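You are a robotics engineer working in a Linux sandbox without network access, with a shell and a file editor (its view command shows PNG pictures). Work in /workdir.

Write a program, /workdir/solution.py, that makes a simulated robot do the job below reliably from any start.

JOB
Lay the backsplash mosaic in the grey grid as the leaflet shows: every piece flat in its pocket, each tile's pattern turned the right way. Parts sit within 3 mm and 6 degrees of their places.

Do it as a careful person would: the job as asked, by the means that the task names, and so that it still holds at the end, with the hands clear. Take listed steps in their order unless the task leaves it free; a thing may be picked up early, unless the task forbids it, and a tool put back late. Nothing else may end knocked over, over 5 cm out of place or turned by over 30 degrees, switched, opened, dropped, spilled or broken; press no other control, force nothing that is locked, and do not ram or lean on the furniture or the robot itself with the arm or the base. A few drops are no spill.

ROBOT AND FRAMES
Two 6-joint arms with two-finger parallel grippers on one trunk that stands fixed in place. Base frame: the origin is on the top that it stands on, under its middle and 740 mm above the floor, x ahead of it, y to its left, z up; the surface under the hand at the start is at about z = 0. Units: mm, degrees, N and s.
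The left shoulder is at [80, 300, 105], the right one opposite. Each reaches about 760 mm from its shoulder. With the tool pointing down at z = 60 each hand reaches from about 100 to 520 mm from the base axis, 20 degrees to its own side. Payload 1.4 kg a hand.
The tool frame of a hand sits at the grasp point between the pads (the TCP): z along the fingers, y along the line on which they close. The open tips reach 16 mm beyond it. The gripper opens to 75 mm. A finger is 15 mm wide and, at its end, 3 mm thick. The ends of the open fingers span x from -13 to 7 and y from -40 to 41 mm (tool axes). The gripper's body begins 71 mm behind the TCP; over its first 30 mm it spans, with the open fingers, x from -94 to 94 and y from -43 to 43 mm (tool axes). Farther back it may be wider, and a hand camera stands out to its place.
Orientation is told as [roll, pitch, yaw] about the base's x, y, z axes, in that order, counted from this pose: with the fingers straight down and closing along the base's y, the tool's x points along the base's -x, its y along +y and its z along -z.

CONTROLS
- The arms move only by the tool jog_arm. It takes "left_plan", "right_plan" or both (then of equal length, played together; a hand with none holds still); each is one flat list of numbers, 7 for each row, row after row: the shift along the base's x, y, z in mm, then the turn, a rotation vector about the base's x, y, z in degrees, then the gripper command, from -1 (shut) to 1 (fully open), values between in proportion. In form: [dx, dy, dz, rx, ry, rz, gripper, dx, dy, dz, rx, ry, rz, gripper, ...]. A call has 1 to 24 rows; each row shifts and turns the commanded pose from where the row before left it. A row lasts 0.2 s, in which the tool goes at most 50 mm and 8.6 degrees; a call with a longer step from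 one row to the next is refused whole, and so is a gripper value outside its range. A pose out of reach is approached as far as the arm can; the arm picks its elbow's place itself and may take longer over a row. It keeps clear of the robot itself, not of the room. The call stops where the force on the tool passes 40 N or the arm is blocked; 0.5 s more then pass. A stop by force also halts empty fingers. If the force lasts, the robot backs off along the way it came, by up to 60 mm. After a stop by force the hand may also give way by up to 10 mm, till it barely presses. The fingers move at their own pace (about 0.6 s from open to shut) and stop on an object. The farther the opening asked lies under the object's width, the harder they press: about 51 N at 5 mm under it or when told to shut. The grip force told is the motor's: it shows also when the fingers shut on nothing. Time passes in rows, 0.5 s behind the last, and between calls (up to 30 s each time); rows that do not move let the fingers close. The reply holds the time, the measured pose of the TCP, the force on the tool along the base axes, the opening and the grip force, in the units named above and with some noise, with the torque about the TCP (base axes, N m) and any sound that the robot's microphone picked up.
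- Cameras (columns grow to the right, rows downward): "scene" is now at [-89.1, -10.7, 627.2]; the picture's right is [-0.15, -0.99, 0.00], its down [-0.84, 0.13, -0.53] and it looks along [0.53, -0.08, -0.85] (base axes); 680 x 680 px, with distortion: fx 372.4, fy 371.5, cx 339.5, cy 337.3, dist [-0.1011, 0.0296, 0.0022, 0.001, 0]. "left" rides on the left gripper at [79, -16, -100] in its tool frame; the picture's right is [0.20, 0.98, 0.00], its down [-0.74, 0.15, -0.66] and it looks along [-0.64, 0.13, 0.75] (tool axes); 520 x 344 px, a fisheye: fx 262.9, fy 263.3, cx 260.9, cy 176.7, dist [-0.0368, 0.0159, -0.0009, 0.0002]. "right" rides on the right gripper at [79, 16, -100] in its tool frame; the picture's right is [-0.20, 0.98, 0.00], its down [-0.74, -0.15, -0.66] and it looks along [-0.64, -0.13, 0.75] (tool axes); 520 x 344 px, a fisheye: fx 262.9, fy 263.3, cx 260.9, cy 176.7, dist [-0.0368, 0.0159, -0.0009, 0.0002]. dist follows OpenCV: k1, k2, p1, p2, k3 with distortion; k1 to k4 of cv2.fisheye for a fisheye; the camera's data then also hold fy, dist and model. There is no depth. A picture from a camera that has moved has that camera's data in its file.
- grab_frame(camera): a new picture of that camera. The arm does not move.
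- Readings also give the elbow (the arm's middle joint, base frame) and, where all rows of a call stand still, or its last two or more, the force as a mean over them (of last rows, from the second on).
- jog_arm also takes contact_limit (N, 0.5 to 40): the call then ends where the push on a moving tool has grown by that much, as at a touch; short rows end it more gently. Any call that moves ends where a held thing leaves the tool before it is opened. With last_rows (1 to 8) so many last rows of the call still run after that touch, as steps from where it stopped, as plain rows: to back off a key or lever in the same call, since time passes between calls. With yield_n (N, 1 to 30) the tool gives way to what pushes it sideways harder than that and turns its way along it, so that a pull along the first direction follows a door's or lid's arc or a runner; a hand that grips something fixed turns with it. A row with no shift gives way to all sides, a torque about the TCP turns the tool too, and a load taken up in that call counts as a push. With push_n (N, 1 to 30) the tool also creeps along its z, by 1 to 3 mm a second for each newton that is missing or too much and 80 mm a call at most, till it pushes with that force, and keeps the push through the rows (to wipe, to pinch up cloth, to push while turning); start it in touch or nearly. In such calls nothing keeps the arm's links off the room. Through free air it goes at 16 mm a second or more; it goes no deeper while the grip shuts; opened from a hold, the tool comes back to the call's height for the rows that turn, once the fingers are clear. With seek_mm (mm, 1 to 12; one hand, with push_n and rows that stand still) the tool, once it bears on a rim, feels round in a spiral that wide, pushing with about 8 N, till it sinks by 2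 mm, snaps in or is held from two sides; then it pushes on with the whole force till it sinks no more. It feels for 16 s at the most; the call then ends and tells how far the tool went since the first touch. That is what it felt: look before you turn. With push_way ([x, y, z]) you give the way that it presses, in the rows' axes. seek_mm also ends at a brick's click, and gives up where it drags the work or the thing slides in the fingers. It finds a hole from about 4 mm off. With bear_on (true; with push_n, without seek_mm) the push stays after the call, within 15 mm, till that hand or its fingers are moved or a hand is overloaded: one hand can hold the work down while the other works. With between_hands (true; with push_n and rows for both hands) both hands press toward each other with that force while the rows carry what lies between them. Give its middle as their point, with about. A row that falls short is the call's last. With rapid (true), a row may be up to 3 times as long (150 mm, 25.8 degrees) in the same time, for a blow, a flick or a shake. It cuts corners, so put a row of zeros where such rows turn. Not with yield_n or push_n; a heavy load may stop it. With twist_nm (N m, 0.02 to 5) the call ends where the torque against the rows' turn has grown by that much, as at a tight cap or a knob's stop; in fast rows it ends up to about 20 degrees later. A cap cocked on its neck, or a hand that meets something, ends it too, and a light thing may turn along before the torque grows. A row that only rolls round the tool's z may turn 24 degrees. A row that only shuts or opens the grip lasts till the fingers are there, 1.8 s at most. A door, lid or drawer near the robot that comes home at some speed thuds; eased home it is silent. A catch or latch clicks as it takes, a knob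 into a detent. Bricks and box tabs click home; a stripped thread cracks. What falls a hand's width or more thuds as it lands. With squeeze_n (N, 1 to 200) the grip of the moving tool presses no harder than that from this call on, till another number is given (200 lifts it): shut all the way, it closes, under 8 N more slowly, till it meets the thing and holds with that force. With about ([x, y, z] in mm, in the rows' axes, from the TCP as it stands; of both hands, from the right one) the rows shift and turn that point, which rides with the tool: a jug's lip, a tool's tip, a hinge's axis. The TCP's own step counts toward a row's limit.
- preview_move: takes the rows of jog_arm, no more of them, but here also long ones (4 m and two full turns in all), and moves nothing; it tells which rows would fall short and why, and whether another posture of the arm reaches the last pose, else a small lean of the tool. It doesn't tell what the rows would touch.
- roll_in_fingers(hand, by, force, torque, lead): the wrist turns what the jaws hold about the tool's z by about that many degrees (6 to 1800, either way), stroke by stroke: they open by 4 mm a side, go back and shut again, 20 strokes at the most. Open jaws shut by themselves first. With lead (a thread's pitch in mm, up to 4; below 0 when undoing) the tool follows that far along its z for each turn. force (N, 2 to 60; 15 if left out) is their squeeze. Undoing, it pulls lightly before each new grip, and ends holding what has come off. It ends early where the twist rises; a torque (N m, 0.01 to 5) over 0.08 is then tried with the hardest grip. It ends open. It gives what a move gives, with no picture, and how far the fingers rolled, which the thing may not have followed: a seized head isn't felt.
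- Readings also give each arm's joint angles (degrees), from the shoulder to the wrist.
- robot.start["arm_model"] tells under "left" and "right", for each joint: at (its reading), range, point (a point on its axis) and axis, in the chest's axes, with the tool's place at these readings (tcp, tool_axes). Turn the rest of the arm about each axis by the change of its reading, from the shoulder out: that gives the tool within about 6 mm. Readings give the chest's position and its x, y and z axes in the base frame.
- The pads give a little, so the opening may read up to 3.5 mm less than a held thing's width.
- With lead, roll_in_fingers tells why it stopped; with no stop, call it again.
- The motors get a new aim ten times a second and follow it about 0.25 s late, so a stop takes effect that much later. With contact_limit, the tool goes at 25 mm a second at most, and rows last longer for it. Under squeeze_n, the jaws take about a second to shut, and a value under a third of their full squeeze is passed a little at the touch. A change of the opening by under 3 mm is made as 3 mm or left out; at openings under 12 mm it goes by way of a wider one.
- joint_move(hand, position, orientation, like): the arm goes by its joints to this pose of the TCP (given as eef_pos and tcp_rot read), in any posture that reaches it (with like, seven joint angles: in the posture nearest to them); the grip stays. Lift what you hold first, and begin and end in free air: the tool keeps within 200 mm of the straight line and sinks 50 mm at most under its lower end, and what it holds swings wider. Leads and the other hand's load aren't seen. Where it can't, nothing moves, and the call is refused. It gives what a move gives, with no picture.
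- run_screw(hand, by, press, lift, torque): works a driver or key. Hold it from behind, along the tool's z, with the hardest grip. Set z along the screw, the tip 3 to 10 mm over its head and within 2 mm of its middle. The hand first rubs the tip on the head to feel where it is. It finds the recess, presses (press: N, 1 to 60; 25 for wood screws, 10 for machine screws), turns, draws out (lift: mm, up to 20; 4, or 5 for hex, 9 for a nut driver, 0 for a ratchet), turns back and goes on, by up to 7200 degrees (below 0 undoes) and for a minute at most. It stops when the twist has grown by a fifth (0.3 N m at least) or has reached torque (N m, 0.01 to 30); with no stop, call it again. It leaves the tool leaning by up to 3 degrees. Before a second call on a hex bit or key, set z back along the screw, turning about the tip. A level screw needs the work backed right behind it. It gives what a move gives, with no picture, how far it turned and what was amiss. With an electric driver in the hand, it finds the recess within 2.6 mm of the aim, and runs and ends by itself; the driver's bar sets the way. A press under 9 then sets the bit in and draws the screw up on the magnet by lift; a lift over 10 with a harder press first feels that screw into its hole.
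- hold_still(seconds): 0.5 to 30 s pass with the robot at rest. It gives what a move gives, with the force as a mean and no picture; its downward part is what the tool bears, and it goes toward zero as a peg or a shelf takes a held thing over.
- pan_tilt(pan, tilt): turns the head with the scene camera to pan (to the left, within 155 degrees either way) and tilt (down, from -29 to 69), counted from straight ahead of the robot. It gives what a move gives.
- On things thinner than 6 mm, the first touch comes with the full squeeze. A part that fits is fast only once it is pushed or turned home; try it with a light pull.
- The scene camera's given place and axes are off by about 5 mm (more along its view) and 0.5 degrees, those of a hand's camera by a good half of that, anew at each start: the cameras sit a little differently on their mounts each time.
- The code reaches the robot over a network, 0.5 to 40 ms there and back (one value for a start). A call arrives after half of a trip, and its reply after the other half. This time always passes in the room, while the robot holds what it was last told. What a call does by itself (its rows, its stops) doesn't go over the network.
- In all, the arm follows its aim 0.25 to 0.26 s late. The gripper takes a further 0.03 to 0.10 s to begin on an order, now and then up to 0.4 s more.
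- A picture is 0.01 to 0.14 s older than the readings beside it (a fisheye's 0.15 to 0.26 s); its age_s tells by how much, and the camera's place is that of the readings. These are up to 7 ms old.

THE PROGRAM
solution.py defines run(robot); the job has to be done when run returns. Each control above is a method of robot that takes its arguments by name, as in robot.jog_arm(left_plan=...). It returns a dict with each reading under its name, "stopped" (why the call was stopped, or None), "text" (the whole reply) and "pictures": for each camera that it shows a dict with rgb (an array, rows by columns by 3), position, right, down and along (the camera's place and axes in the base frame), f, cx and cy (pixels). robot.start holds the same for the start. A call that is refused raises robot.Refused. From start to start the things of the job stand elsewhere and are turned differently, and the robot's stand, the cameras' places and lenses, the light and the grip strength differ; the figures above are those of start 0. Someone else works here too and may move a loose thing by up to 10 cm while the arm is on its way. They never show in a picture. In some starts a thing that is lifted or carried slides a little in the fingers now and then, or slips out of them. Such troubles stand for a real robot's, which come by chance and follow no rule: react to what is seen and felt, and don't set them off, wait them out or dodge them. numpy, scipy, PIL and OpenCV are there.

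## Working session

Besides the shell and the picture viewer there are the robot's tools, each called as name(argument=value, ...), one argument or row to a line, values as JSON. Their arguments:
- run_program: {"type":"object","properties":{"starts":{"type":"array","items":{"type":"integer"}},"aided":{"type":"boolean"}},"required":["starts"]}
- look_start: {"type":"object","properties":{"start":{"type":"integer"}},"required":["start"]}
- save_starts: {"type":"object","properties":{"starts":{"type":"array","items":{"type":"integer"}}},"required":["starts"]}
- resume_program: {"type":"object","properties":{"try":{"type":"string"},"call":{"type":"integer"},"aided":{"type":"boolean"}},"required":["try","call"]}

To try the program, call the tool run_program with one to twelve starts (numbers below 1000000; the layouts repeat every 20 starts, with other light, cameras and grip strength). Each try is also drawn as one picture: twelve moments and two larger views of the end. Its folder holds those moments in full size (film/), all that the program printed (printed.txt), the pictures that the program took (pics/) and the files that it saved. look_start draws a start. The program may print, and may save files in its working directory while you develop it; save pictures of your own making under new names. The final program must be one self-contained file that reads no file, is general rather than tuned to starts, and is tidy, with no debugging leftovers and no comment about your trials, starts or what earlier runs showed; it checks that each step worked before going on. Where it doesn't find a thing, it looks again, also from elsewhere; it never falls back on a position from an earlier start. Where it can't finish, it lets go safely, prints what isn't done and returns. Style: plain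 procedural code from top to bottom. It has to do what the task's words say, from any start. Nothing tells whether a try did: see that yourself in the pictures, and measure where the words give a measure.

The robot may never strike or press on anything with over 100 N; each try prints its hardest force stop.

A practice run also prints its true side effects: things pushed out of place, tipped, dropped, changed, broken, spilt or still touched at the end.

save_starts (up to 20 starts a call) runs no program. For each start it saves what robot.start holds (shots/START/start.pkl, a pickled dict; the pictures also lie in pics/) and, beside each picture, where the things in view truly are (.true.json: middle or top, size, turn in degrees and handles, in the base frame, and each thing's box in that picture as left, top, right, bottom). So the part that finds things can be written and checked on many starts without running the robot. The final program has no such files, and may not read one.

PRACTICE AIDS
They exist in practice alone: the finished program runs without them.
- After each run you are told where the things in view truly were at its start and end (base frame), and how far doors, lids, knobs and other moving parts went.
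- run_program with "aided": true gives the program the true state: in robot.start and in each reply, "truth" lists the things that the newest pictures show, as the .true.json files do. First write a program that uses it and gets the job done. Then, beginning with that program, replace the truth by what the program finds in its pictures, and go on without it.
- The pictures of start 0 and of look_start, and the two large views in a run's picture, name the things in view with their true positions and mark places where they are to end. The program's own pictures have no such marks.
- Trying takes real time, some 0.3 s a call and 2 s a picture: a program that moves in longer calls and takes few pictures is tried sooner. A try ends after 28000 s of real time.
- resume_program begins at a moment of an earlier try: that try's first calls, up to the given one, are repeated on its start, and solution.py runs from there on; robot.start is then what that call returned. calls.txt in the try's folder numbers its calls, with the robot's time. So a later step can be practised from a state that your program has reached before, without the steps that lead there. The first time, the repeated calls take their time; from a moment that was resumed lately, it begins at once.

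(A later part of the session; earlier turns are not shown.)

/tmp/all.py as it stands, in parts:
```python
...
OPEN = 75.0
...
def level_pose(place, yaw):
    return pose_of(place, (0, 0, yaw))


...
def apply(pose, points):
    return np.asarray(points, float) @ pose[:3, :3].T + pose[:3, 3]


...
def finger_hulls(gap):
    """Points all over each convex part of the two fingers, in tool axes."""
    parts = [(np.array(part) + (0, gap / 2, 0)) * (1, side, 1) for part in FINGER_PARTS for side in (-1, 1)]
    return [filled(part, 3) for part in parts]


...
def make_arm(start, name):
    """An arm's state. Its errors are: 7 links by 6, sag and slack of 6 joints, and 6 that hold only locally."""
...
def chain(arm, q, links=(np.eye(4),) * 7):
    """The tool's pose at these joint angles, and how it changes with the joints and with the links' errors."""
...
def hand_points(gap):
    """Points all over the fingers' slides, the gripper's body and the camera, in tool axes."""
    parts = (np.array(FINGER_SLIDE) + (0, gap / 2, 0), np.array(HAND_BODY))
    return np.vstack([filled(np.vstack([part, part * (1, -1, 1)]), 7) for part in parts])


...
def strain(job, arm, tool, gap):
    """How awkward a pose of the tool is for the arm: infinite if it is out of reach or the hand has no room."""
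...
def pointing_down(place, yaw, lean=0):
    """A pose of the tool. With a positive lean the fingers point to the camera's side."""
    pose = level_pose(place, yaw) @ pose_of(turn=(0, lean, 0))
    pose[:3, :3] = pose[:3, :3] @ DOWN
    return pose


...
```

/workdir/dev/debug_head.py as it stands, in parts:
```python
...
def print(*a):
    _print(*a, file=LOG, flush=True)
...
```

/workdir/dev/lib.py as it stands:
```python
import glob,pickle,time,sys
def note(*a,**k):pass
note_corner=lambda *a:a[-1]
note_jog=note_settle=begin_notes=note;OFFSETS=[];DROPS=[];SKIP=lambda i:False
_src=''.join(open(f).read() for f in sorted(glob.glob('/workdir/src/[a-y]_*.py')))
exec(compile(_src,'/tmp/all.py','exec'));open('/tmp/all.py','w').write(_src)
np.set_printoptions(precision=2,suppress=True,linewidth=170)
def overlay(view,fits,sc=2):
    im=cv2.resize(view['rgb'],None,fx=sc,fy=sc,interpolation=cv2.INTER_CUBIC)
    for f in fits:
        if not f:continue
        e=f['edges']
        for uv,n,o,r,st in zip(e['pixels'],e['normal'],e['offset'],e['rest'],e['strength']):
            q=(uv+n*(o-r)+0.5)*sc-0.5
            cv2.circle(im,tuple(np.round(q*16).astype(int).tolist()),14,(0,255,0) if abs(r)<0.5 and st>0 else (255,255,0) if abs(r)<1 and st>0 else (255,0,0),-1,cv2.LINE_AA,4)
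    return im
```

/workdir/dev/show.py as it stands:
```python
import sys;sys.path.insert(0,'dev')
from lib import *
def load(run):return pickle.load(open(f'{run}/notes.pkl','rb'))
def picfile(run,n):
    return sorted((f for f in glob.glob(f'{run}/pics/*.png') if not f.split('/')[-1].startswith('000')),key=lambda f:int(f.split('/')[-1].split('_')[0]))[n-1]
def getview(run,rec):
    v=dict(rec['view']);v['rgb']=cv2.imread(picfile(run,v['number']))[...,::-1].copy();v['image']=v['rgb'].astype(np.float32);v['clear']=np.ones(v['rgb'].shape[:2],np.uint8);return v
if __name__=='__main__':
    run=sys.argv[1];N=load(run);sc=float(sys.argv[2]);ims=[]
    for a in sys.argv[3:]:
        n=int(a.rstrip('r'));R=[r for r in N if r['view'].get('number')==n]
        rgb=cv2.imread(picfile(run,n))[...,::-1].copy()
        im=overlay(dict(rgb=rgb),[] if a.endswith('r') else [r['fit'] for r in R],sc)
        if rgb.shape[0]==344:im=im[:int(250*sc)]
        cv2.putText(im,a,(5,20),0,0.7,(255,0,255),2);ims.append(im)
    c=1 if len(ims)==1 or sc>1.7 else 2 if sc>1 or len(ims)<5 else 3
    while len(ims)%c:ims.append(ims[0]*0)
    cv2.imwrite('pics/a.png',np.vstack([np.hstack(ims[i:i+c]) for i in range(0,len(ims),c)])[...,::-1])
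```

run_program(
  starts=[60,61,62,63,69,70,73,75,76,77,78,79],
  aided=true,
)

```text
start 60: the program ran to its end; ended at 1791 s after 900 calls; force stops 0; side effects: none; picture: runs/022_start60/film.png
truly, at the start (base frame, mm): blue tile middle [180.0, 125.0, 24.0], turned -93.0 degrees; yellow tile middle [180.0, -335.0, 24.0], turned -178.0 degrees; yellow tile middle [265.0, 205.0, 24.0], turned -89.0 degrees; blue tile middle [180.0, -255.0, 24.0], turned -92.0 degrees; green tile middle [350.0, -255.0, 24.0], turned -87.0 degrees; red tile middle [265.0, -335.0, 24.0], turned 93.0 degrees; red tile middle [350.0, 205.0, 24.0], turned -2.0 degrees; green tile middle [265.0, -255.0, 24.0], turned 89.0 degrees; blue tile middle [180.0, 205.0, 24.0], turned -177.0 degrees; yellow tile middle [265.0, 125.0, 24.0], turned -1.0 degrees; yellow tile middle [350.0, -335.0, 24.0], turned 179.0 degrees; blue tile middle [350.0, 125.0, 24.0], turned 88.0 degrees; long border strip middle [285.0, 330.0, 27.0], turned 0.0 degrees; short border strip middle [285.0, 280.0, 27.0], turned 0.0 degrees; long border strip middle [285.0, -460.0, 27.0], turned 0.0 degrees; short border strip middle [285.0, -410.0, 27.0], turned 0.0 degrees
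truly, at the end (base frame, mm): purple t-shirt middle [248.0, -650.0, 40.0], its own corners (two of the hem, then the upper outer ends) [[245.0, -752.0, 2.0], [218.0, -646.0, 2.0], [368.0, -736.0, 13.0], [178.0, -727.0, 1.0]], the middle of its top edge [273.0, -546.0, 4.0], 12% lying open; polishing cloth middle [249.0, 475.0, 26.0], its own corners [[307.0, 551.0, 4.0], [265.0, 455.0, 2.0], [154.0, 549.0, 4.0], [350.0, 427.0, 11.0]], 21% lying open
real 2624 cpu 218 empty []

start 61: the program ran to its end; ended at 1964 s after 950 calls; force stops 0; side effects: none; picture: runs/022_start61/film.png
truly, at the start (base frame, mm): blue tile middle [180.0, 25.0, 24.0], turned -93.0 degrees; yellow tile middle [180.0, -435.0, 24.0], turned -178.0 degrees; yellow tile middle [265.0, 105.0, 24.0], turned -89.0 degrees; blue tile middle [180.0, -355.0, 24.0], turned -92.0 degrees; green tile middle [350.0, -355.0, 24.0], turned -87.0 degrees; red tile middle [265.0, -435.0, 24.0], turned 93.0 degrees; red tile middle [350.0, 105.0, 24.0], turned -2.0 degrees; green tile middle [265.0, -355.0, 24.0], turned 89.0 degrees; blue tile middle [180.0, 105.0, 24.0], turned -177.0 degrees; yellow tile middle [265.0, 25.0, 24.0], turned -1.0 degrees; yellow tile middle [350.0, -435.0, 24.0], turned 179.0 degrees; blue tile middle [350.0, 25.0, 24.0], turned 88.0 degrees; long border strip middle [285.0, 230.0, 27.0], turned 0.0 degrees; short border strip middle [285.0, 180.0, 27.0], turned 0.0 degrees; long border strip middle [285.0, -560.0, 27.0], turned 0.0 degrees; short border strip middle [285.0, -510.0, 27.0], turned 0.0 degrees
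truly, at the end (base frame, mm): purple t-shirt middle [237.0, -758.0, 44.0], its own corners (two of the hem, then the upper outer ends) [[245.0, -852.0, 3.0], [219.0, -748.0, 2.0], [366.0, -839.0, 12.0], [178.0, -827.0, 1.0]], the middle of its top edge [269.0, -648.0, 5.0], 12% lying open
real 2510 cpu 376 empty []

start 62: the program ran to its end; ended at 1772 s after 878 calls; force stops 0; side effects: crew tee was pushed out of place; picture: runs/022_start62/film.png
truly, at the start (base frame, mm): blue tile middle [230.0, 75.0, 24.0], turned -93.0 degrees; yellow tile middle [230.0, -385.0, 24.0], turned -178.0 degrees; yellow tile middle [315.0, 155.0, 24.0], turned -89.0 degrees; blue tile middle [230.0, -305.0, 24.0], turned -92.0 degrees; green tile middle [400.0, -305.0, 24.0], turned -87.0 degrees; red tile middle [315.0, -385.0, 24.0], turned 93.0 degrees; red tile middle [400.0, 155.0, 24.0], turned -2.0 degrees; green tile middle [315.0, -305.0, 24.0], turned 89.0 degrees; blue tile middle [230.0, 155.0, 24.0], turned -177.0 degrees; yellow tile middle [315.0, 75.0, 24.0], turned -1.0 degrees; yellow tile middle [400.0, -385.0, 24.0], turned 179.0 degrees; blue tile middle [400.0, 75.0, 24.0], turned 88.0 degrees; long border strip middle [335.0, 280.0, 27.0], turned 0.0 degrees; short border strip middle [335.0, 230.0, 27.0], turned 0.0 degrees; long border strip middle [335.0, -510.0, 27.0], turned 0.0 degrees; short border strip middle [335.0, -460.0, 27.0], turned 0.0 degrees
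truly, at the end (base frame, mm): purple t-shirt middle [206.0, -654.0, 33.0], its own corners (two of the hem, then the upper outer ends) [[184.0, -778.0, 2.0], [228.0, -688.0, 2.0], [350.0, -763.0, 12.0], [139.0, -724.0, 1.0]], the middle of its top edge [317.0, -595.0, 3.0], 16% lying open
real 2946 cpu 213 empty []

start 63: the program ran to its end; ended at 2141 s after 997 calls; force stops 0; side effects: none; picture: runs/022_start63/film.png
truly, at the start (base frame, mm): blue tile middle [180.0, 75.0, 24.0], turned -93.0 degrees; yellow tile middle [180.0, -385.0, 24.0], turned -178.0 degrees; yellow tile middle [265.0, 155.0, 24.0], turned -89.0 degrees; blue tile middle [180.0, -305.0, 24.0], turned -92.0 degrees; green tile middle [350.0, -305.0, 24.0], turned -87.0 degrees; red tile middle [265.0, -385.0, 24.0], turned 93.0 degrees; red tile middle [350.0, 155.0, 24.0], turned -2.0 degrees; green tile middle [265.0, -305.0, 24.0], turned 89.0 degrees; blue tile middle [180.0, 155.0, 24.0], turned -177.0 degrees; yellow tile middle [265.0, 75.0, 24.0], turned -1.0 degrees; yellow tile middle [350.0, -385.0, 24.0], turned 179.0 degrees; blue tile middle [350.0, 75.0, 24.0], turned 88.0 degrees; long border strip middle [285.0, 280.0, 27.0], turned 0.0 degrees; short border strip middle [285.0, 230.0, 27.0], turned 0.0 degrees; long border strip middle [285.0, -510.0, 27.0], turned 0.0 degrees; short border strip middle [285.0, -460.0, 27.0], turned 0.0 degrees
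truly, at the end (base frame, mm): purple t-shirt middle [238.0, -708.0, 43.0], its own corners (two of the hem, then the upper outer ends) [[245.0, -802.0, 3.0], [219.0, -698.0, 2.0], [367.0, -788.0, 12.0], [178.0, -777.0, 1.0]], the middle of its top edge [269.0, -598.0, 5.0], 12% lying open
real 2800 cpu 365 empty []

start 69: the program ran to its end; ended at 1686 s after 855 calls; force stops 0; side effects: none; picture: runs/022_start69/film.png
truly, at the start (base frame, mm): blue tile middle [180.0, 125.0, 24.0], turned -93.0 degrees; yellow tile middle [180.0, -335.0, 24.0], turned -178.0 degrees; yellow tile middle [265.0, 205.0, 24.0], turned -89.0 degrees; blue tile middle [180.0, -255.0, 24.0], turned -92.0 degrees; green tile middle [350.0, -255.0, 24.0], turned -87.0 degrees; red tile middle [265.0, -335.0, 24.0], turned 93.0 degrees; red tile middle [350.0, 205.0, 24.0], turned -2.0 degrees; green tile middle [265.0, -255.0, 24.0], turned 89.0 degrees; blue tile middle [180.0, 205.0, 24.0], turned -177.0 degrees; yellow tile middle [265.0, 125.0, 24.0], turned -1.0 degrees; yellow tile middle [350.0, -335.0, 24.0], turned 179.0 degrees; blue tile middle [350.0, 125.0, 24.0], turned 88.0 degrees; long border strip middle [285.0, 330.0, 27.0], turned 0.0 degrees; short border strip middle [285.0, 280.0, 27.0], turned 0.0 degrees; long border strip middle [285.0, -460.0, 27.0], turned 0.0 degrees; short border strip middle [285.0, -410.0, 27.0], turned 0.0 degrees
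truly, at the end (base frame, mm): purple t-shirt middle [239.0, -655.0, 41.0], its own corners (two of the hem, then the upper outer ends) [[245.0, -752.0, 3.0], [218.0, -647.0, 2.0], [368.0, -737.0, 12.0], [178.0, -727.0, 1.0]], the middle of its top edge [270.0, -547.0, 4.0], 12% lying open
real 2455 cpu 186 empty []

start 70: the program ran to its end; ended at 1956 s after 971 calls; force stops 0; side effects: none; picture: runs/022_start70/film.png
truly, at the start (base frame, mm): blue tile middle [230.0, 75.0, 24.0], turned -93.0 degrees; yellow tile middle [230.0, -385.0, 24.0], turned -178.0 degrees; yellow tile middle [315.0, 155.0, 24.0], turned -89.0 degrees; blue tile middle [230.0, -305.0, 24.0], turned -92.0 degrees; green tile middle [400.0, -305.0, 24.0], turned -87.0 degrees; red tile middle [315.0, -385.0, 24.0], turned 93.0 degrees; red tile middle [400.0, 155.0, 24.0], turned -2.0 degrees; green tile middle [315.0, -305.0, 24.0], turned 89.0 degrees; blue tile middle [230.0, 155.0, 24.0], turned -177.0 degrees; yellow tile middle [315.0, 75.0, 24.0], turned -1.0 degrees; yellow tile middle [400.0, -385.0, 24.0], turned 179.0 degrees; blue tile middle [400.0, 75.0, 24.0], turned 88.0 degrees; long border strip middle [335.0, 280.0, 27.0], turned 0.0 degrees; short border strip middle [335.0, 230.0, 27.0], turned 0.0 degrees; long border strip middle [335.0, -510.0, 27.0], turned 0.0 degrees; short border strip middle [335.0, -460.0, 27.0], turned 0.0 degrees
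truly, at the end (base frame, mm): purple t-shirt middle [288.0, -708.0, 43.0], its own corners (two of the hem, then the upper outer ends) [[295.0, -802.0, 3.0], [269.0, -698.0, 2.0], [417.0, -788.0, 12.0], [228.0, -777.0, 1.0]], the middle of its top edge [319.0, -598.0, 5.0], 12% lying open
real 2500 cpu 255 empty []

start 73: the program ran to its end; ended at 1688 s after 876 calls; force stops 0; side effects: none; picture: runs/022_start73/film.png
truly, at the start (base frame, mm): blue tile middle [180.0, 125.0, 24.0], turned -93.0 degrees; yellow tile middle [180.0, -335.0, 24.0], turned -178.0 degrees; yellow tile middle [265.0, 205.0, 24.0], turned -89.0 degrees; blue tile middle [180.0, -255.0, 24.0], turned -92.0 degrees; green tile middle [350.0, -255.0, 24.0], turned -87.0 degrees; red tile middle [265.0, -335.0, 24.0], turned 93.0 degrees; red tile middle [350.0, 205.0, 24.0], turned -2.0 degrees; green tile middle [265.0, -255.0, 24.0], turned 89.0 degrees; blue tile middle [180.0, 205.0, 24.0], turned -177.0 degrees; yellow tile middle [265.0, 125.0, 24.0], turned -1.0 degrees; yellow tile middle [350.0, -335.0, 24.0], turned 179.0 degrees; blue tile middle [350.0, 125.0, 24.0], turned 88.0 degrees; long border strip middle [285.0, 330.0, 27.0], turned 0.0 degrees; short border strip middle [285.0, 280.0, 27.0], turned 0.0 degrees; long border strip middle [285.0, -460.0, 27.0], turned 0.0 degrees; short border strip middle [285.0, -410.0, 27.0], turned 0.0 degrees
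truly, at the end (base frame, mm): purple t-shirt middle [241.0, -655.0, 42.0], its own corners (two of the hem, then the upper outer ends) [[245.0, -752.0, 3.0], [218.0, -647.0, 2.0], [368.0, -737.0, 12.0], [178.0, -727.0, 1.0]], the middle of its top edge [270.0, -548.0, 5.0], 12% lying open
real 2519 cpu 199 empty []

start 75: the program ran to its end; ended at 1848 s after 940 calls; force stops 0; side effects: none; picture: runs/022_start75/film.png
truly, at the start (base frame, mm): blue tile middle [230.0, 75.0, 24.0], turned -93.0 degrees; yellow tile middle [230.0, -385.0, 24.0], turned -178.0 degrees; yellow tile middle [315.0, 155.0, 24.0], turned -89.0 degrees; blue tile middle [230.0, -305.0, 24.0], turned -92.0 degrees; green tile middle [400.0, -305.0, 24.0], turned -87.0 degrees; red tile middle [315.0, -385.0, 24.0], turned 93.0 degrees; red tile middle [400.0, 155.0, 24.0], turned -2.0 degrees; green tile middle [315.0, -305.0, 24.0], turned 89.0 degrees; blue tile middle [230.0, 155.0, 24.0], turned -177.0 degrees; yellow tile middle [315.0, 75.0, 24.0], turned -1.0 degrees; yellow tile middle [400.0, -385.0, 24.0], turned 179.0 degrees; blue tile middle [400.0, 75.0, 24.0], turned 88.0 degrees; long border strip middle [335.0, 280.0, 27.0], turned 0.0 degrees; short border strip middle [335.0, 230.0, 27.0], turned 0.0 degrees; long border strip middle [335.0, -510.0, 27.0], turned 0.0 degrees; short border strip middle [335.0, -460.0, 27.0], turned 0.0 degrees
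truly, at the end (base frame, mm): purple t-shirt middle [293.0, -704.0, 41.0], its own corners (two of the hem, then the upper outer ends) [[295.0, -802.0, 3.0], [268.0, -697.0, 2.0], [417.0, -788.0, 12.0], [228.0, -777.0, 1.0]], the middle of its top edge [321.0, -597.0, 4.0], 12% lying open
real 2506 cpu 211 empty []

start 76: the program ran to its end; ended at 1732 s after 873 calls; force stops 0; side effects: none; picture: runs/022_start76/film.png
truly, at the start (base frame, mm): blue tile middle [230.0, 75.0, 24.0], turned -93.0 degrees; yellow tile middle [230.0, -385.0, 24.0], turned -178.0 degrees; yellow tile middle [315.0, 155.0, 24.0], turned -89.0 degrees; blue tile middle [230.0, -305.0, 24.0], turned -92.0 degrees; green tile middle [400.0, -305.0, 24.0], turned -87.0 degrees; red tile middle [315.0, -385.0, 24.0], turned 93.0 degrees; red tile middle [400.0, 155.0, 24.0], turned -2.0 degrees; green tile middle [315.0, -305.0, 24.0], turned 89.0 degrees; blue tile middle [230.0, 155.0, 24.0], turned -177.0 degrees; yellow tile middle [315.0, 75.0, 24.0], turned -1.0 degrees; yellow tile middle [400.0, -385.0, 24.0], turned 179.0 degrees; blue tile middle [400.0, 75.0, 24.0], turned 88.0 degrees; long border strip middle [335.0, 280.0, 27.0], turned 0.0 degrees; short border strip middle [335.0, 230.0, 27.0], turned 0.0 degrees; long border strip middle [335.0, -510.0, 27.0], turned 0.0 degrees; short border strip middle [335.0, -460.0, 27.0], turned 0.0 degrees
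truly, at the end (base frame, mm): purple t-shirt middle [273.0, -708.0, 39.0], its own corners (two of the hem, then the upper outer ends) [[295.0, -802.0, 2.0], [269.0, -698.0, 2.0], [420.0, -777.0, 13.0], [228.0, -777.0, 1.0]], the middle of its top edge [318.0, -596.0, 4.0], 14% lying open
real 2384 cpu 204 empty []

start 77: the program ran to its end; ended at 1720 s after 881 calls; force stops 0; side effects: none; picture: runs/022_start77/film.png
truly, at the start (base frame, mm): blue tile middle [230.0, 75.0, 24.0], turned -93.0 degrees; yellow tile middle [230.0, -385.0, 24.0], turned -178.0 degrees; yellow tile middle [315.0, 155.0, 24.0], turned -89.0 degrees; blue tile middle [230.0, -305.0, 24.0], turned -92.0 degrees; green tile middle [400.0, -305.0, 24.0], turned -87.0 degrees; red tile middle [315.0, -385.0, 24.0], turned 93.0 degrees; red tile middle [400.0, 155.0, 24.0], turned -2.0 degrees; green tile middle [315.0, -305.0, 24.0], turned 89.0 degrees; blue tile middle [230.0, 155.0, 24.0], turned -177.0 degrees; yellow tile middle [315.0, 75.0, 24.0], turned -1.0 degrees; yellow tile middle [400.0, -385.0, 24.0], turned 179.0 degrees; blue tile middle [400.0, 75.0, 24.0], turned 88.0 degrees; long border strip middle [335.0, 280.0, 27.0], turned 0.0 degrees; short border strip middle [335.0, 230.0, 27.0], turned 0.0 degrees; long border strip middle [335.0, -510.0, 27.0], turned 0.0 degrees; short border strip middle [335.0, -460.0, 27.0], turned 0.0 degrees
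truly, at the end (base frame, mm): purple t-shirt middle [319.0, -688.0, 36.0], its own corners (two of the hem, then the upper outer ends) [[295.0, -802.0, 3.0], [270.0, -694.0, 2.0], [415.0, -787.0, 12.0], [228.0, -777.0, 1.0]], the middle of its top edge [323.0, -596.0, 3.0], 15% lying open
real 2192 cpu 182 empty []

start 78: the program ran to its end; ended at 1782 s after 889 calls; force stops 0; side effects: none; picture: runs/022_start78/film.png
truly, at the start (base frame, mm): blue tile middle [230.0, 75.0, 24.0], turned -93.0 degrees; yellow tile middle [230.0, -385.0, 24.0], turned -178.0 degrees; yellow tile middle [315.0, 155.0, 24.0], turned -89.0 degrees; blue tile middle [230.0, -305.0, 24.0], turned -92.0 degrees; green tile middle [400.0, -305.0, 24.0], turned -87.0 degrees; red tile middle [315.0, -385.0, 24.0], turned 93.0 degrees; red tile middle [400.0, 155.0, 24.0], turned -2.0 degrees; green tile middle [315.0, -305.0, 24.0], turned 89.0 degrees; blue tile middle [230.0, 155.0, 24.0], turned -177.0 degrees; yellow tile middle [315.0, 75.0, 24.0], turned -1.0 degrees; yellow tile middle [400.0, -385.0, 24.0], turned 179.0 degrees; blue tile middle [400.0, 75.0, 24.0], turned 88.0 degrees; long border strip middle [335.0, 280.0, 27.0], turned 0.0 degrees; short border strip middle [335.0, 230.0, 27.0], turned 0.0 degrees; long border strip middle [335.0, -510.0, 27.0], turned 0.0 degrees; short border strip middle [335.0, -460.0, 27.0], turned 0.0 degrees
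truly, at the end (base frame, mm): purple t-shirt middle [287.0, -708.0, 43.0], its own corners (two of the hem, then the upper outer ends) [[295.0, -802.0, 3.0], [269.0, -698.0, 2.0], [418.0, -787.0, 12.0], [228.0, -777.0, 1.0]], the middle of its top edge [319.0, -598.0, 5.0], 12% lying open
real 2249 cpu 197 empty []

start 79: the program ran to its end; ended at 1806 s after 909 calls; force stops 0; side effects: none; picture: runs/022_start79/film.png
truly, at the start (base frame, mm): blue tile middle [180.0, 25.0, 24.0], turned -93.0 degrees; yellow tile middle [180.0, -435.0, 24.0], turned -178.0 degrees; yellow tile middle [265.0, 105.0, 24.0], turned -89.0 degrees; blue tile middle [180.0, -355.0, 24.0], turned -92.0 degrees; green tile middle [350.0, -355.0, 24.0], turned -87.0 degrees; red tile middle [265.0, -435.0, 24.0], turned 93.0 degrees; red tile middle [350.0, 105.0, 24.0], turned -2.0 degrees; green tile middle [265.0, -355.0, 24.0], turned 89.0 degrees; blue tile middle [180.0, 105.0, 24.0], turned -177.0 degrees; yellow tile middle [265.0, 25.0, 24.0], turned -1.0 degrees; yellow tile middle [350.0, -435.0, 24.0], turned 179.0 degrees; blue tile middle [350.0, 25.0, 24.0], turned 88.0 degrees; long border strip middle [285.0, 230.0, 27.0], turned 0.0 degrees; short border strip middle [285.0, 180.0, 27.0], turned 0.0 degrees; long border strip middle [285.0, -560.0, 27.0], turned 0.0 degrees; short border strip middle [285.0, -510.0, 27.0], turned 0.0 degrees
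truly, at the end (base frame, mm): purple t-shirt middle [238.0, -758.0, 43.0], its own corners (two of the hem, then the upper outer ends) [[245.0, -852.0, 3.0], [219.0, -748.0, 2.0], [366.0, -839.0, 12.0], [178.0, -827.0, 1.0]], the middle of its top edge [269.0, -648.0, 5.0], 12% lying open
real 2402 cpu 290 empty []
```

```bash
cd /workdir && python3 - <<'EOF'
import json,glob
for s in (2,0,1):
    for f in sorted(glob.glob(f'shots/{s}/pics/*.true.json')):
        T=json.load(open(f));T=T['things'] if isinstance(T,dict) else T
        for t in T:
            if 'tile' not in t['name'] and 'strip' not in t['name']:print(s,f[-18:-10],{k:v for k,v in t.items() if k in('name','centre','size','top','z')}, [k for k in t if k not in('name','centre','size')])
EOF
cat > dev/tee.py <<'EOF'
import sys;sys.path.insert(0,'dev')
from show import *
for run in sys.argv[1:]:
    N=load(run);last={};seen={}
    for r in N:
        for v in r['views']:seen[v['number']]=v
    for n in sorted(seen):
        T=seen[n].get('truth') or [];T=T['things'] if isinstance(T,dict) else T
        for t in T:
            if 'shirt' in t['name'] or 'cloth' in t['name']:
                p=last.get(t['name'])
                if p is None or np.abs(np.array(p[1])-t['centre']).max()>2.5:print(run[-11:],t['name'],p and p[0],'->',n,t['centre'])
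                last[t['name']]=(n,t['centre'] if p is None or np.abs(np.array(p[1])-t['centre']).max()>2.5 else p[1])
EOF
OMP_NUM_THREADS=1 python3 dev/tee.py runs/022_start{62,77,76,60}
```

```text
022_start62 polishing cloth None -> 163 [299.0, 425.0, 26.0]
022_start62 purple t-shirt None -> 166 [285.0, -709.0, 43.0]
022_start62 purple t-shirt 166 -> 168 [205.0, -649.0, 33.0]
022_start62 purple t-shirt 168 -> 169 [207.0, -653.0, 33.0]
022_start77 purple t-shirt None -> 162 [287.0, -708.0, 44.0]
022_start77 polishing cloth None -> 241 [299.0, 425.0, 26.0]
022_start76 polishing cloth None -> 166 [299.0, 425.0, 26.0]
022_start60 polishing cloth None -> 167 [249.0, 475.0, 26.0]
022_start60 purple t-shirt None -> 170 [245.0, -654.0, 42.0]
```

View /workdir/runs/022_start62/film.png

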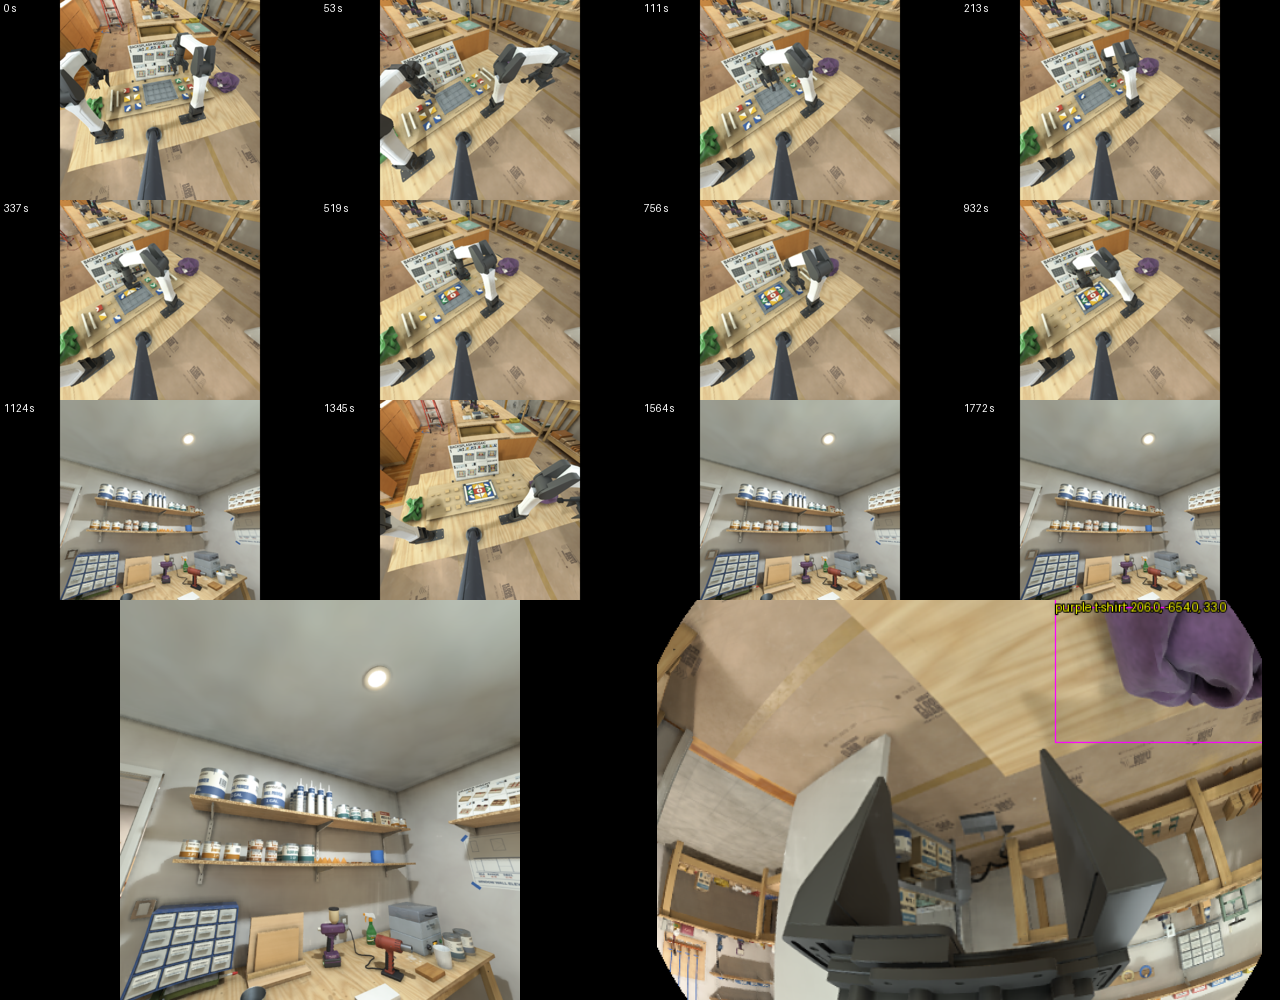

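```bash
cd /workdir && grep -v "settle" runs/022_start62/log.txt | grep -n "#16[3-9] \|# 16[0-9]\|\[16[0-9]," | cut -c1-150; cat > dev/tee2.py <<'EOF'
import sys;sys.path.insert(0,'dev')
from show import *
st=pickle.load(open('shots/0/start.pkl','rb'));A={n:make_arm(st,n) for n in('left','right')}
for run in sys.argv[1:]:
    J=pickle.load(open(f'{run}/jogs.pkl','rb'));c=np.array([288,-708]) if int(run.split('start')[1])%20 not in (0,9,13) else np.array([238,-658])
    for j in J:
        if j['arm']!='right':continue
        a=A['right'];best=None
        for q in j['aims']:
            T=chain(a,q)[0];P=apply(T,np.vstack([hand_points(j['opening']),*finger_hulls(j['opening'])]))
            d=np.linalg.norm(P[:,:2]-c,axis=1);m=d<100
            if m.any():
                i=np.argmin(np.where(m,P[:,2],999))
                if best is None or P[i,2]<best[0][2]:best=(P[i].round(),round(d[i]),T[:3,3].round())
        if best and best[0][2]<135:print(run[-11:],j['t'],chain(a,j['before'])[0][:3,3].round(),'->',chain(a,j['q'])[0][:3,3].round(),*best)
EOF
OMP_NUM_THREADS=1 python3 dev/tee2.py runs/022_start{62,77,78}
```

```text
391:     #163 grid (0.97, 138) [-0.08 -0.16 -0.93 -0.03  0.1  -0.1 ]
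392:     #164 grid (0.85, 505) [ 0.11  0.21  0.41 -0.04 -0.01  0.14]
393:     #165 grid (0.94, 887) [-0.02  0.61 -0.41  0.14  0.04 -0.09]
394:   examine corner 1.36 [ 0.69  0.33 -0.64  0.01 -0.01 17.2 ] [466.32  -9.6   30.36] 0.0 [161, 162, 163, 164, 165] [True, True, True, True, True]
396:     #166 grid None None
397:     #166 grid None None
398:     #167 grid (0.66, 187) [ 0.15  0.07 -0.01 -0.08  0.03 -0.03]
399:     #168 grid (0.92, 26) [-0.19  0.22  0.24  0.09  0.01  0.04]
400:     #168 grid (0.92, 26) [-0.24  0.05  0.3   0.08  0.13  0.01]
401:     #169 grid None None
402:     #169 grid None None
405:   examine corner 0.23 [  23.45 -102.28   -1.53   -0.01   -0.01  -10.67] [ 321.82 -676.21   17.47] 0.0 [166, 167, 168, 169, 170] [False, True, Fal
022_start62 201.8 [ -40. -597.  174.] -> [ 235. -585.  126.] [ 234. -624.  110.] 100 [ 234. -584.  125.]
022_start62 206.5 [ 235. -585.  126.] -> [ 395. -388.   86.] [ 245. -618.  109.] 100 [ 243. -579.  123.]
022_start62 958.0 [ 364. -503.  132.] -> [  33. -623.  170.] [ 288. -609.  127.] 99 [ 295. -570.  143.]
022_start62 1105.7 [ 413. -472.   68.] -> [ 306. -583.   67.] [ 303. -614.   52.] 95 [ 317. -579.   68.]
022_start62 1109.1 [ 306. -583.   67.] -> [ 304. -584.   68.] [ 294. -619.   53.] 89 [ 308. -583.   68.]
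022_start62 1114.7 [ 304. -584.   68.] -> [ 308. -588.   65.] [ 281. -610.   51.] 98 [ 310. -585.   67.]
022_start62 1119.9 [ 308. -588.   65.] -> [ 305. -593.   71.] [ 333. -620.   52.] 99 [ 309. -592.   69.]
022_start62 1124.2 [ 305. -593.   71.] -> [ 309. -592.   70.] [ 322. -629.   54.] 86 [ 307. -594.   71.]
022_start62 1127.6 [ 309. -592.   70.] -> [ 309. -586.   68.] [ 272. -610.   60.] 99 [ 308. -586.   67.]
022_start62 1158.4 [ 309. -586.   68.] -> [ 327. -695.   71.] [ 277. -613.   52.] 96 [ 318. -615.   70.]
022_start62 1162.7 [ 327. -695.   71.] -> [ 332. -693.   69.] [ 300. -671.   53.] 39 [ 331. -695.   72.]
022_start62 1166.1 [ 332. -693.   69.] -> [ 331. -690.   70.] [ 300. -671.   52.] 39 [ 333. -694.   72.]
022_start62 1169.5 [ 331. -690.   70.] -> [ 331. -689.   71.] [ 292. -700.   51.] 9 [ 331. -689.   69.]
022_start62 1173.2 [ 331. -689.   71.] -> [ 327. -688.   69.] [ 317. -650.   54.] 65 [ 327. -689.   72.]
022_start62 1199.0 [ 327. -688.   69.] -> [ 347. -712.  107.] [ 305. -653.   61.] 58 [ 326. -687.   78.]
022_start62 1204.4 [ 347. -712.  107.] -> [  -6. -632.  170.] [ 319. -683.   88.] 40 [ 337. -716.  111.]
022_start62 1256.6 [ -39. -597.  179.] -> [ 368. -563.  133.] [ 316. -612.  119.] 100 [ 339. -587.  135.]
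022_start62 1338.3 [ 432. -461.  131.] -> [  91. -640.  165.] [ 312. -619.  128.] 93 [ 320. -582.  144.]
022_start62 1351.6 [ -39. -598.  178.] -> [ 277. -581.  118.] [ 270. -617.  102.] 93 [ 277. -579.  118.]
022_start62 1356.9 [ 277. -581.  118.] -> [ 443. -293.   67.] [ 282. -611.  100.] 97 [ 286. -573.  116.]
022_start62 1470.8 [ 337. -512.  130.] -> [  17. -615.  170.] [ 276. -609.  123.] 100 [ 269. -570.  138.]
022_start62 1583.4 [ -40. -598.  179.] -> [ 366. -580.  102.] [ 345. -627.   89.] 99 [ 347. -592.  105.]
022_start62 1768.3 [ 427. -230.   99.] -> [ 229. -596.  144.] [ 269. -610.  131.] 100 [ 231. -598.  144.]
022_start62 1771.9 [ 229. -596.  144.] -> [ -37. -597.  177.] [ 252. -617.  133.] 98 [ 216. -604.  146.]
022_start77 203.3 [ -57. -589.  181.] -> [ 224. -589.  130.] [ 228. -629.  116.] 99 [ 225. -587.  129.]
022_start77 208.1 [ 224. -589.  130.] -> [ 401. -383.   90.] [ 253. -615.  110.] 100 [ 251. -573.  124.]
022_start77 970.9 [ 351. -506.  134.] -> [  10. -613.  172.] [ 274. -610.  129.] 99 [ 277. -571.  143.]
022_start77 1385.0 [ 329. -513.  132.] -> [  -5. -607.  173.] [ 265. -611.  126.] 99 [ 254. -571.  140.]
022_start77 1468.1 [ -60. -586.  182.] -> [ 339. -589.  109.] [ 340. -625.   99.] 98 [ 317. -602.  112.]
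022_start78 198.6 [ -57. -592.  177.] -> [ 226. -591.  128.] [ 225. -631.  113.] 99 [ 226. -590.  128.]
022_start78 203.3 [ 226. -591.  128.] -> [ 400. -383.   87.] [ 254. -615.  108.] 99 [ 252. -576.  123.]
022_start78 911.6 [ 361. -502.  130.] -> [  34. -623.  166.] [ 286. -609.  125.] 99 [ 287. -570.  140.]
022_start78 1089.9 [ 468. -369.  101.] -> [ 142. -640.  150.] [ 299. -611.  112.] 97 [ 314. -576.  128.]
022_start78 1254.6 [ -61. -591.  178.] -> [ 335. -541.  120.] [ 268. -611.  119.] 99 [ 237. -605.  134.]
```

```bash
cd /workdir && grep "survey corner\|survey toppled" runs/022_start62/log.txt; grep -v "settle\|  #" runs/022_start62/log.txt | sed -n '/examine corner 0.23/,+4p' | cut -c1-170; cat > /tmp/x.py <<'EOF'
import sys;sys.path.insert(0,'dev')
from show import *
N=load('runs/022_start78');done=set()
for r in N:
    for v in r['views']:
        T=v.get('truth') or [];T=T['things'] if isinstance(T,dict) else T
        for t in T:
            if t['name'] not in done and 'tile' not in t['name'] and 'strip' not in t['name']:done.add(t['name']);print(t)
st=pickle.load(open('shots/0/start.pkl','rb'));arm=make_arm(st,'right');job=dict(things=[])
print(arm['limits'].T)
for z in (170,200,230):
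  for r in (220,260,300):
    print(z,r,[(l,round(float(strain(job,arm,pointing_down(apply(level_pose(arm['points'][0]*(1,1,0),-110),(r,0,z)),-110,l),OPEN)),1)) for l in(0,-20,20,35)])
EOF
OMP_NUM_THREADS=1 python3 /tmp/x.py | cut -c1-420; OMP_NUM_THREADS=1 python3 dev/show.py runs/022_start62 1 166r 168r 170r 171r
```

```text
  survey corner 0.9 [ 433. -470.] -45
  survey corner 0.77 [466. -10.] -75
  survey corner 0.69 [ 298. -574.] -30
  survey corner 0.69 [502. 105.] -75
  survey corner 0.68 [ 476. -287.] -15
   examine corner 0.23 [  23.45 -102.28   -1.53   -0.01   -0.01  -10.67] [ 321.82 -676.21   17.47] 0.0 [166, 167, 168, 169, 170] [False, True, False, False, False]
   examine corner 0.24 [-24.63  60.67   6.12  -0.01  -0.08 -14.74] [ 297.19 -615.54   23.58] 0.1 [173, 174, 175, 176, 177] [False, False, False, False, False]
   examine corner 1.2 [ -6.3   -2.76   0.08  -0.14  -0.05 -17.16] [495.41 102.72  19.08] 0.1 [180, 181, 182] [True, False, True]
   TRUTH corner tile [506.0, 101.0, 10.0] 89.0 0 [0.0, 19.0]
corner piece at (88, 114) ('right', -22, 90, 55.6)  [466. -10.] t 1250.3 # 182
{'name': 'setting grid', 'centre': [336.0, -114.0, 17.0], 'size': [264.0, 212.0, 9.0], 'yaw': -90.0, 'tilt': 0, 'foot_top_z': [12.0, 21.0]}
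{'name': 'purple t-shirt', 'centre': [288.0, -708.0, 43.0], 'corners': [[388.0, -624.0, 2.0], [212.0, -645.0, 61.0], [216.0, -798.0, 3.0], [435.0, -772.0, 7.0]], 'top_z': 141.0, 'own_corners': [[295.0, -802.0, 3.0], [269.0, -698.0, 2.0], [416.0, -789.0, 12.0], [228.0, -777.0, 1.0]], 'lies_open': 0.12, 'neck': [319.0, -598.0, 5.0]}
{'name': 'polishing cloth', 'centre': [299.0, 425.0, 26.0], 'corners': [[381.0, 479.0, 3.0], [207.0, 500.0, 4.0], [199.0, 380.0, 3.0], [400.0, 378.0, 10.0]], 'top_z': 81.0, 'own_corners': [[357.0, 501.0, 4.0], [315.0, 405.0, 2.0], [207.0, 500.0, 4.0], [400.0, 378.0, 10.0]], 'lies_open': 0.21}
[[-148.  -88.   14.  -88.    2. -118.]
 [ 173.  118.  175.   88.  178.  118.]]
170 220 [(0, inf), (-20, 0.4), (20, inf), (35, inf)]
170 260 [(0, inf), (-20, 0.4), (20, inf), (35, inf)]
170 300 [(0, inf), (-20, 0.3), (20, inf), (35, inf)]
200 220 [(0, inf), (-20, 0.5), (20, inf), (35, inf)]
200 260 [(0, inf), (-20, 0.4), (20, inf), (35, inf)]
200 300 [(0, inf), (-20, 0.4), (20, inf), (35, inf)]
230 220 [(0, inf), (-20, 1.3), (20, inf), (35, inf)]
230 260 [(0, inf), (-20, 0.9), (20, inf), (35, inf)]
230 300 [(0, inf), (-20, 0.9), (20, inf), (35, inf)]Traceback (most recent call last):
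  File "/workdir/dev/show.py", line 18, in <module>
    cv2.imwrite('pics/a.png',np.vstack([np.hstack(ims[i:i+c]) for i in range(0,len(ims),c)])[...,::-1])
                                        ~~~~~~~~~^^^^^^^^^^^^
    return _nx.concatenate(arrs, 1, dtype=dtype, casting=casting)
           ~~~~~~~~~~~~~~~^^^^^^^^^^^^^^^^^^^^^^^^^^^^^^^^^^^^^^^
ValueError: all the input array dimensions except for the concatenation axis must match exactly, but along dimension 0, the array at index 0 has size 250 and the array at index 1 has size 680
```

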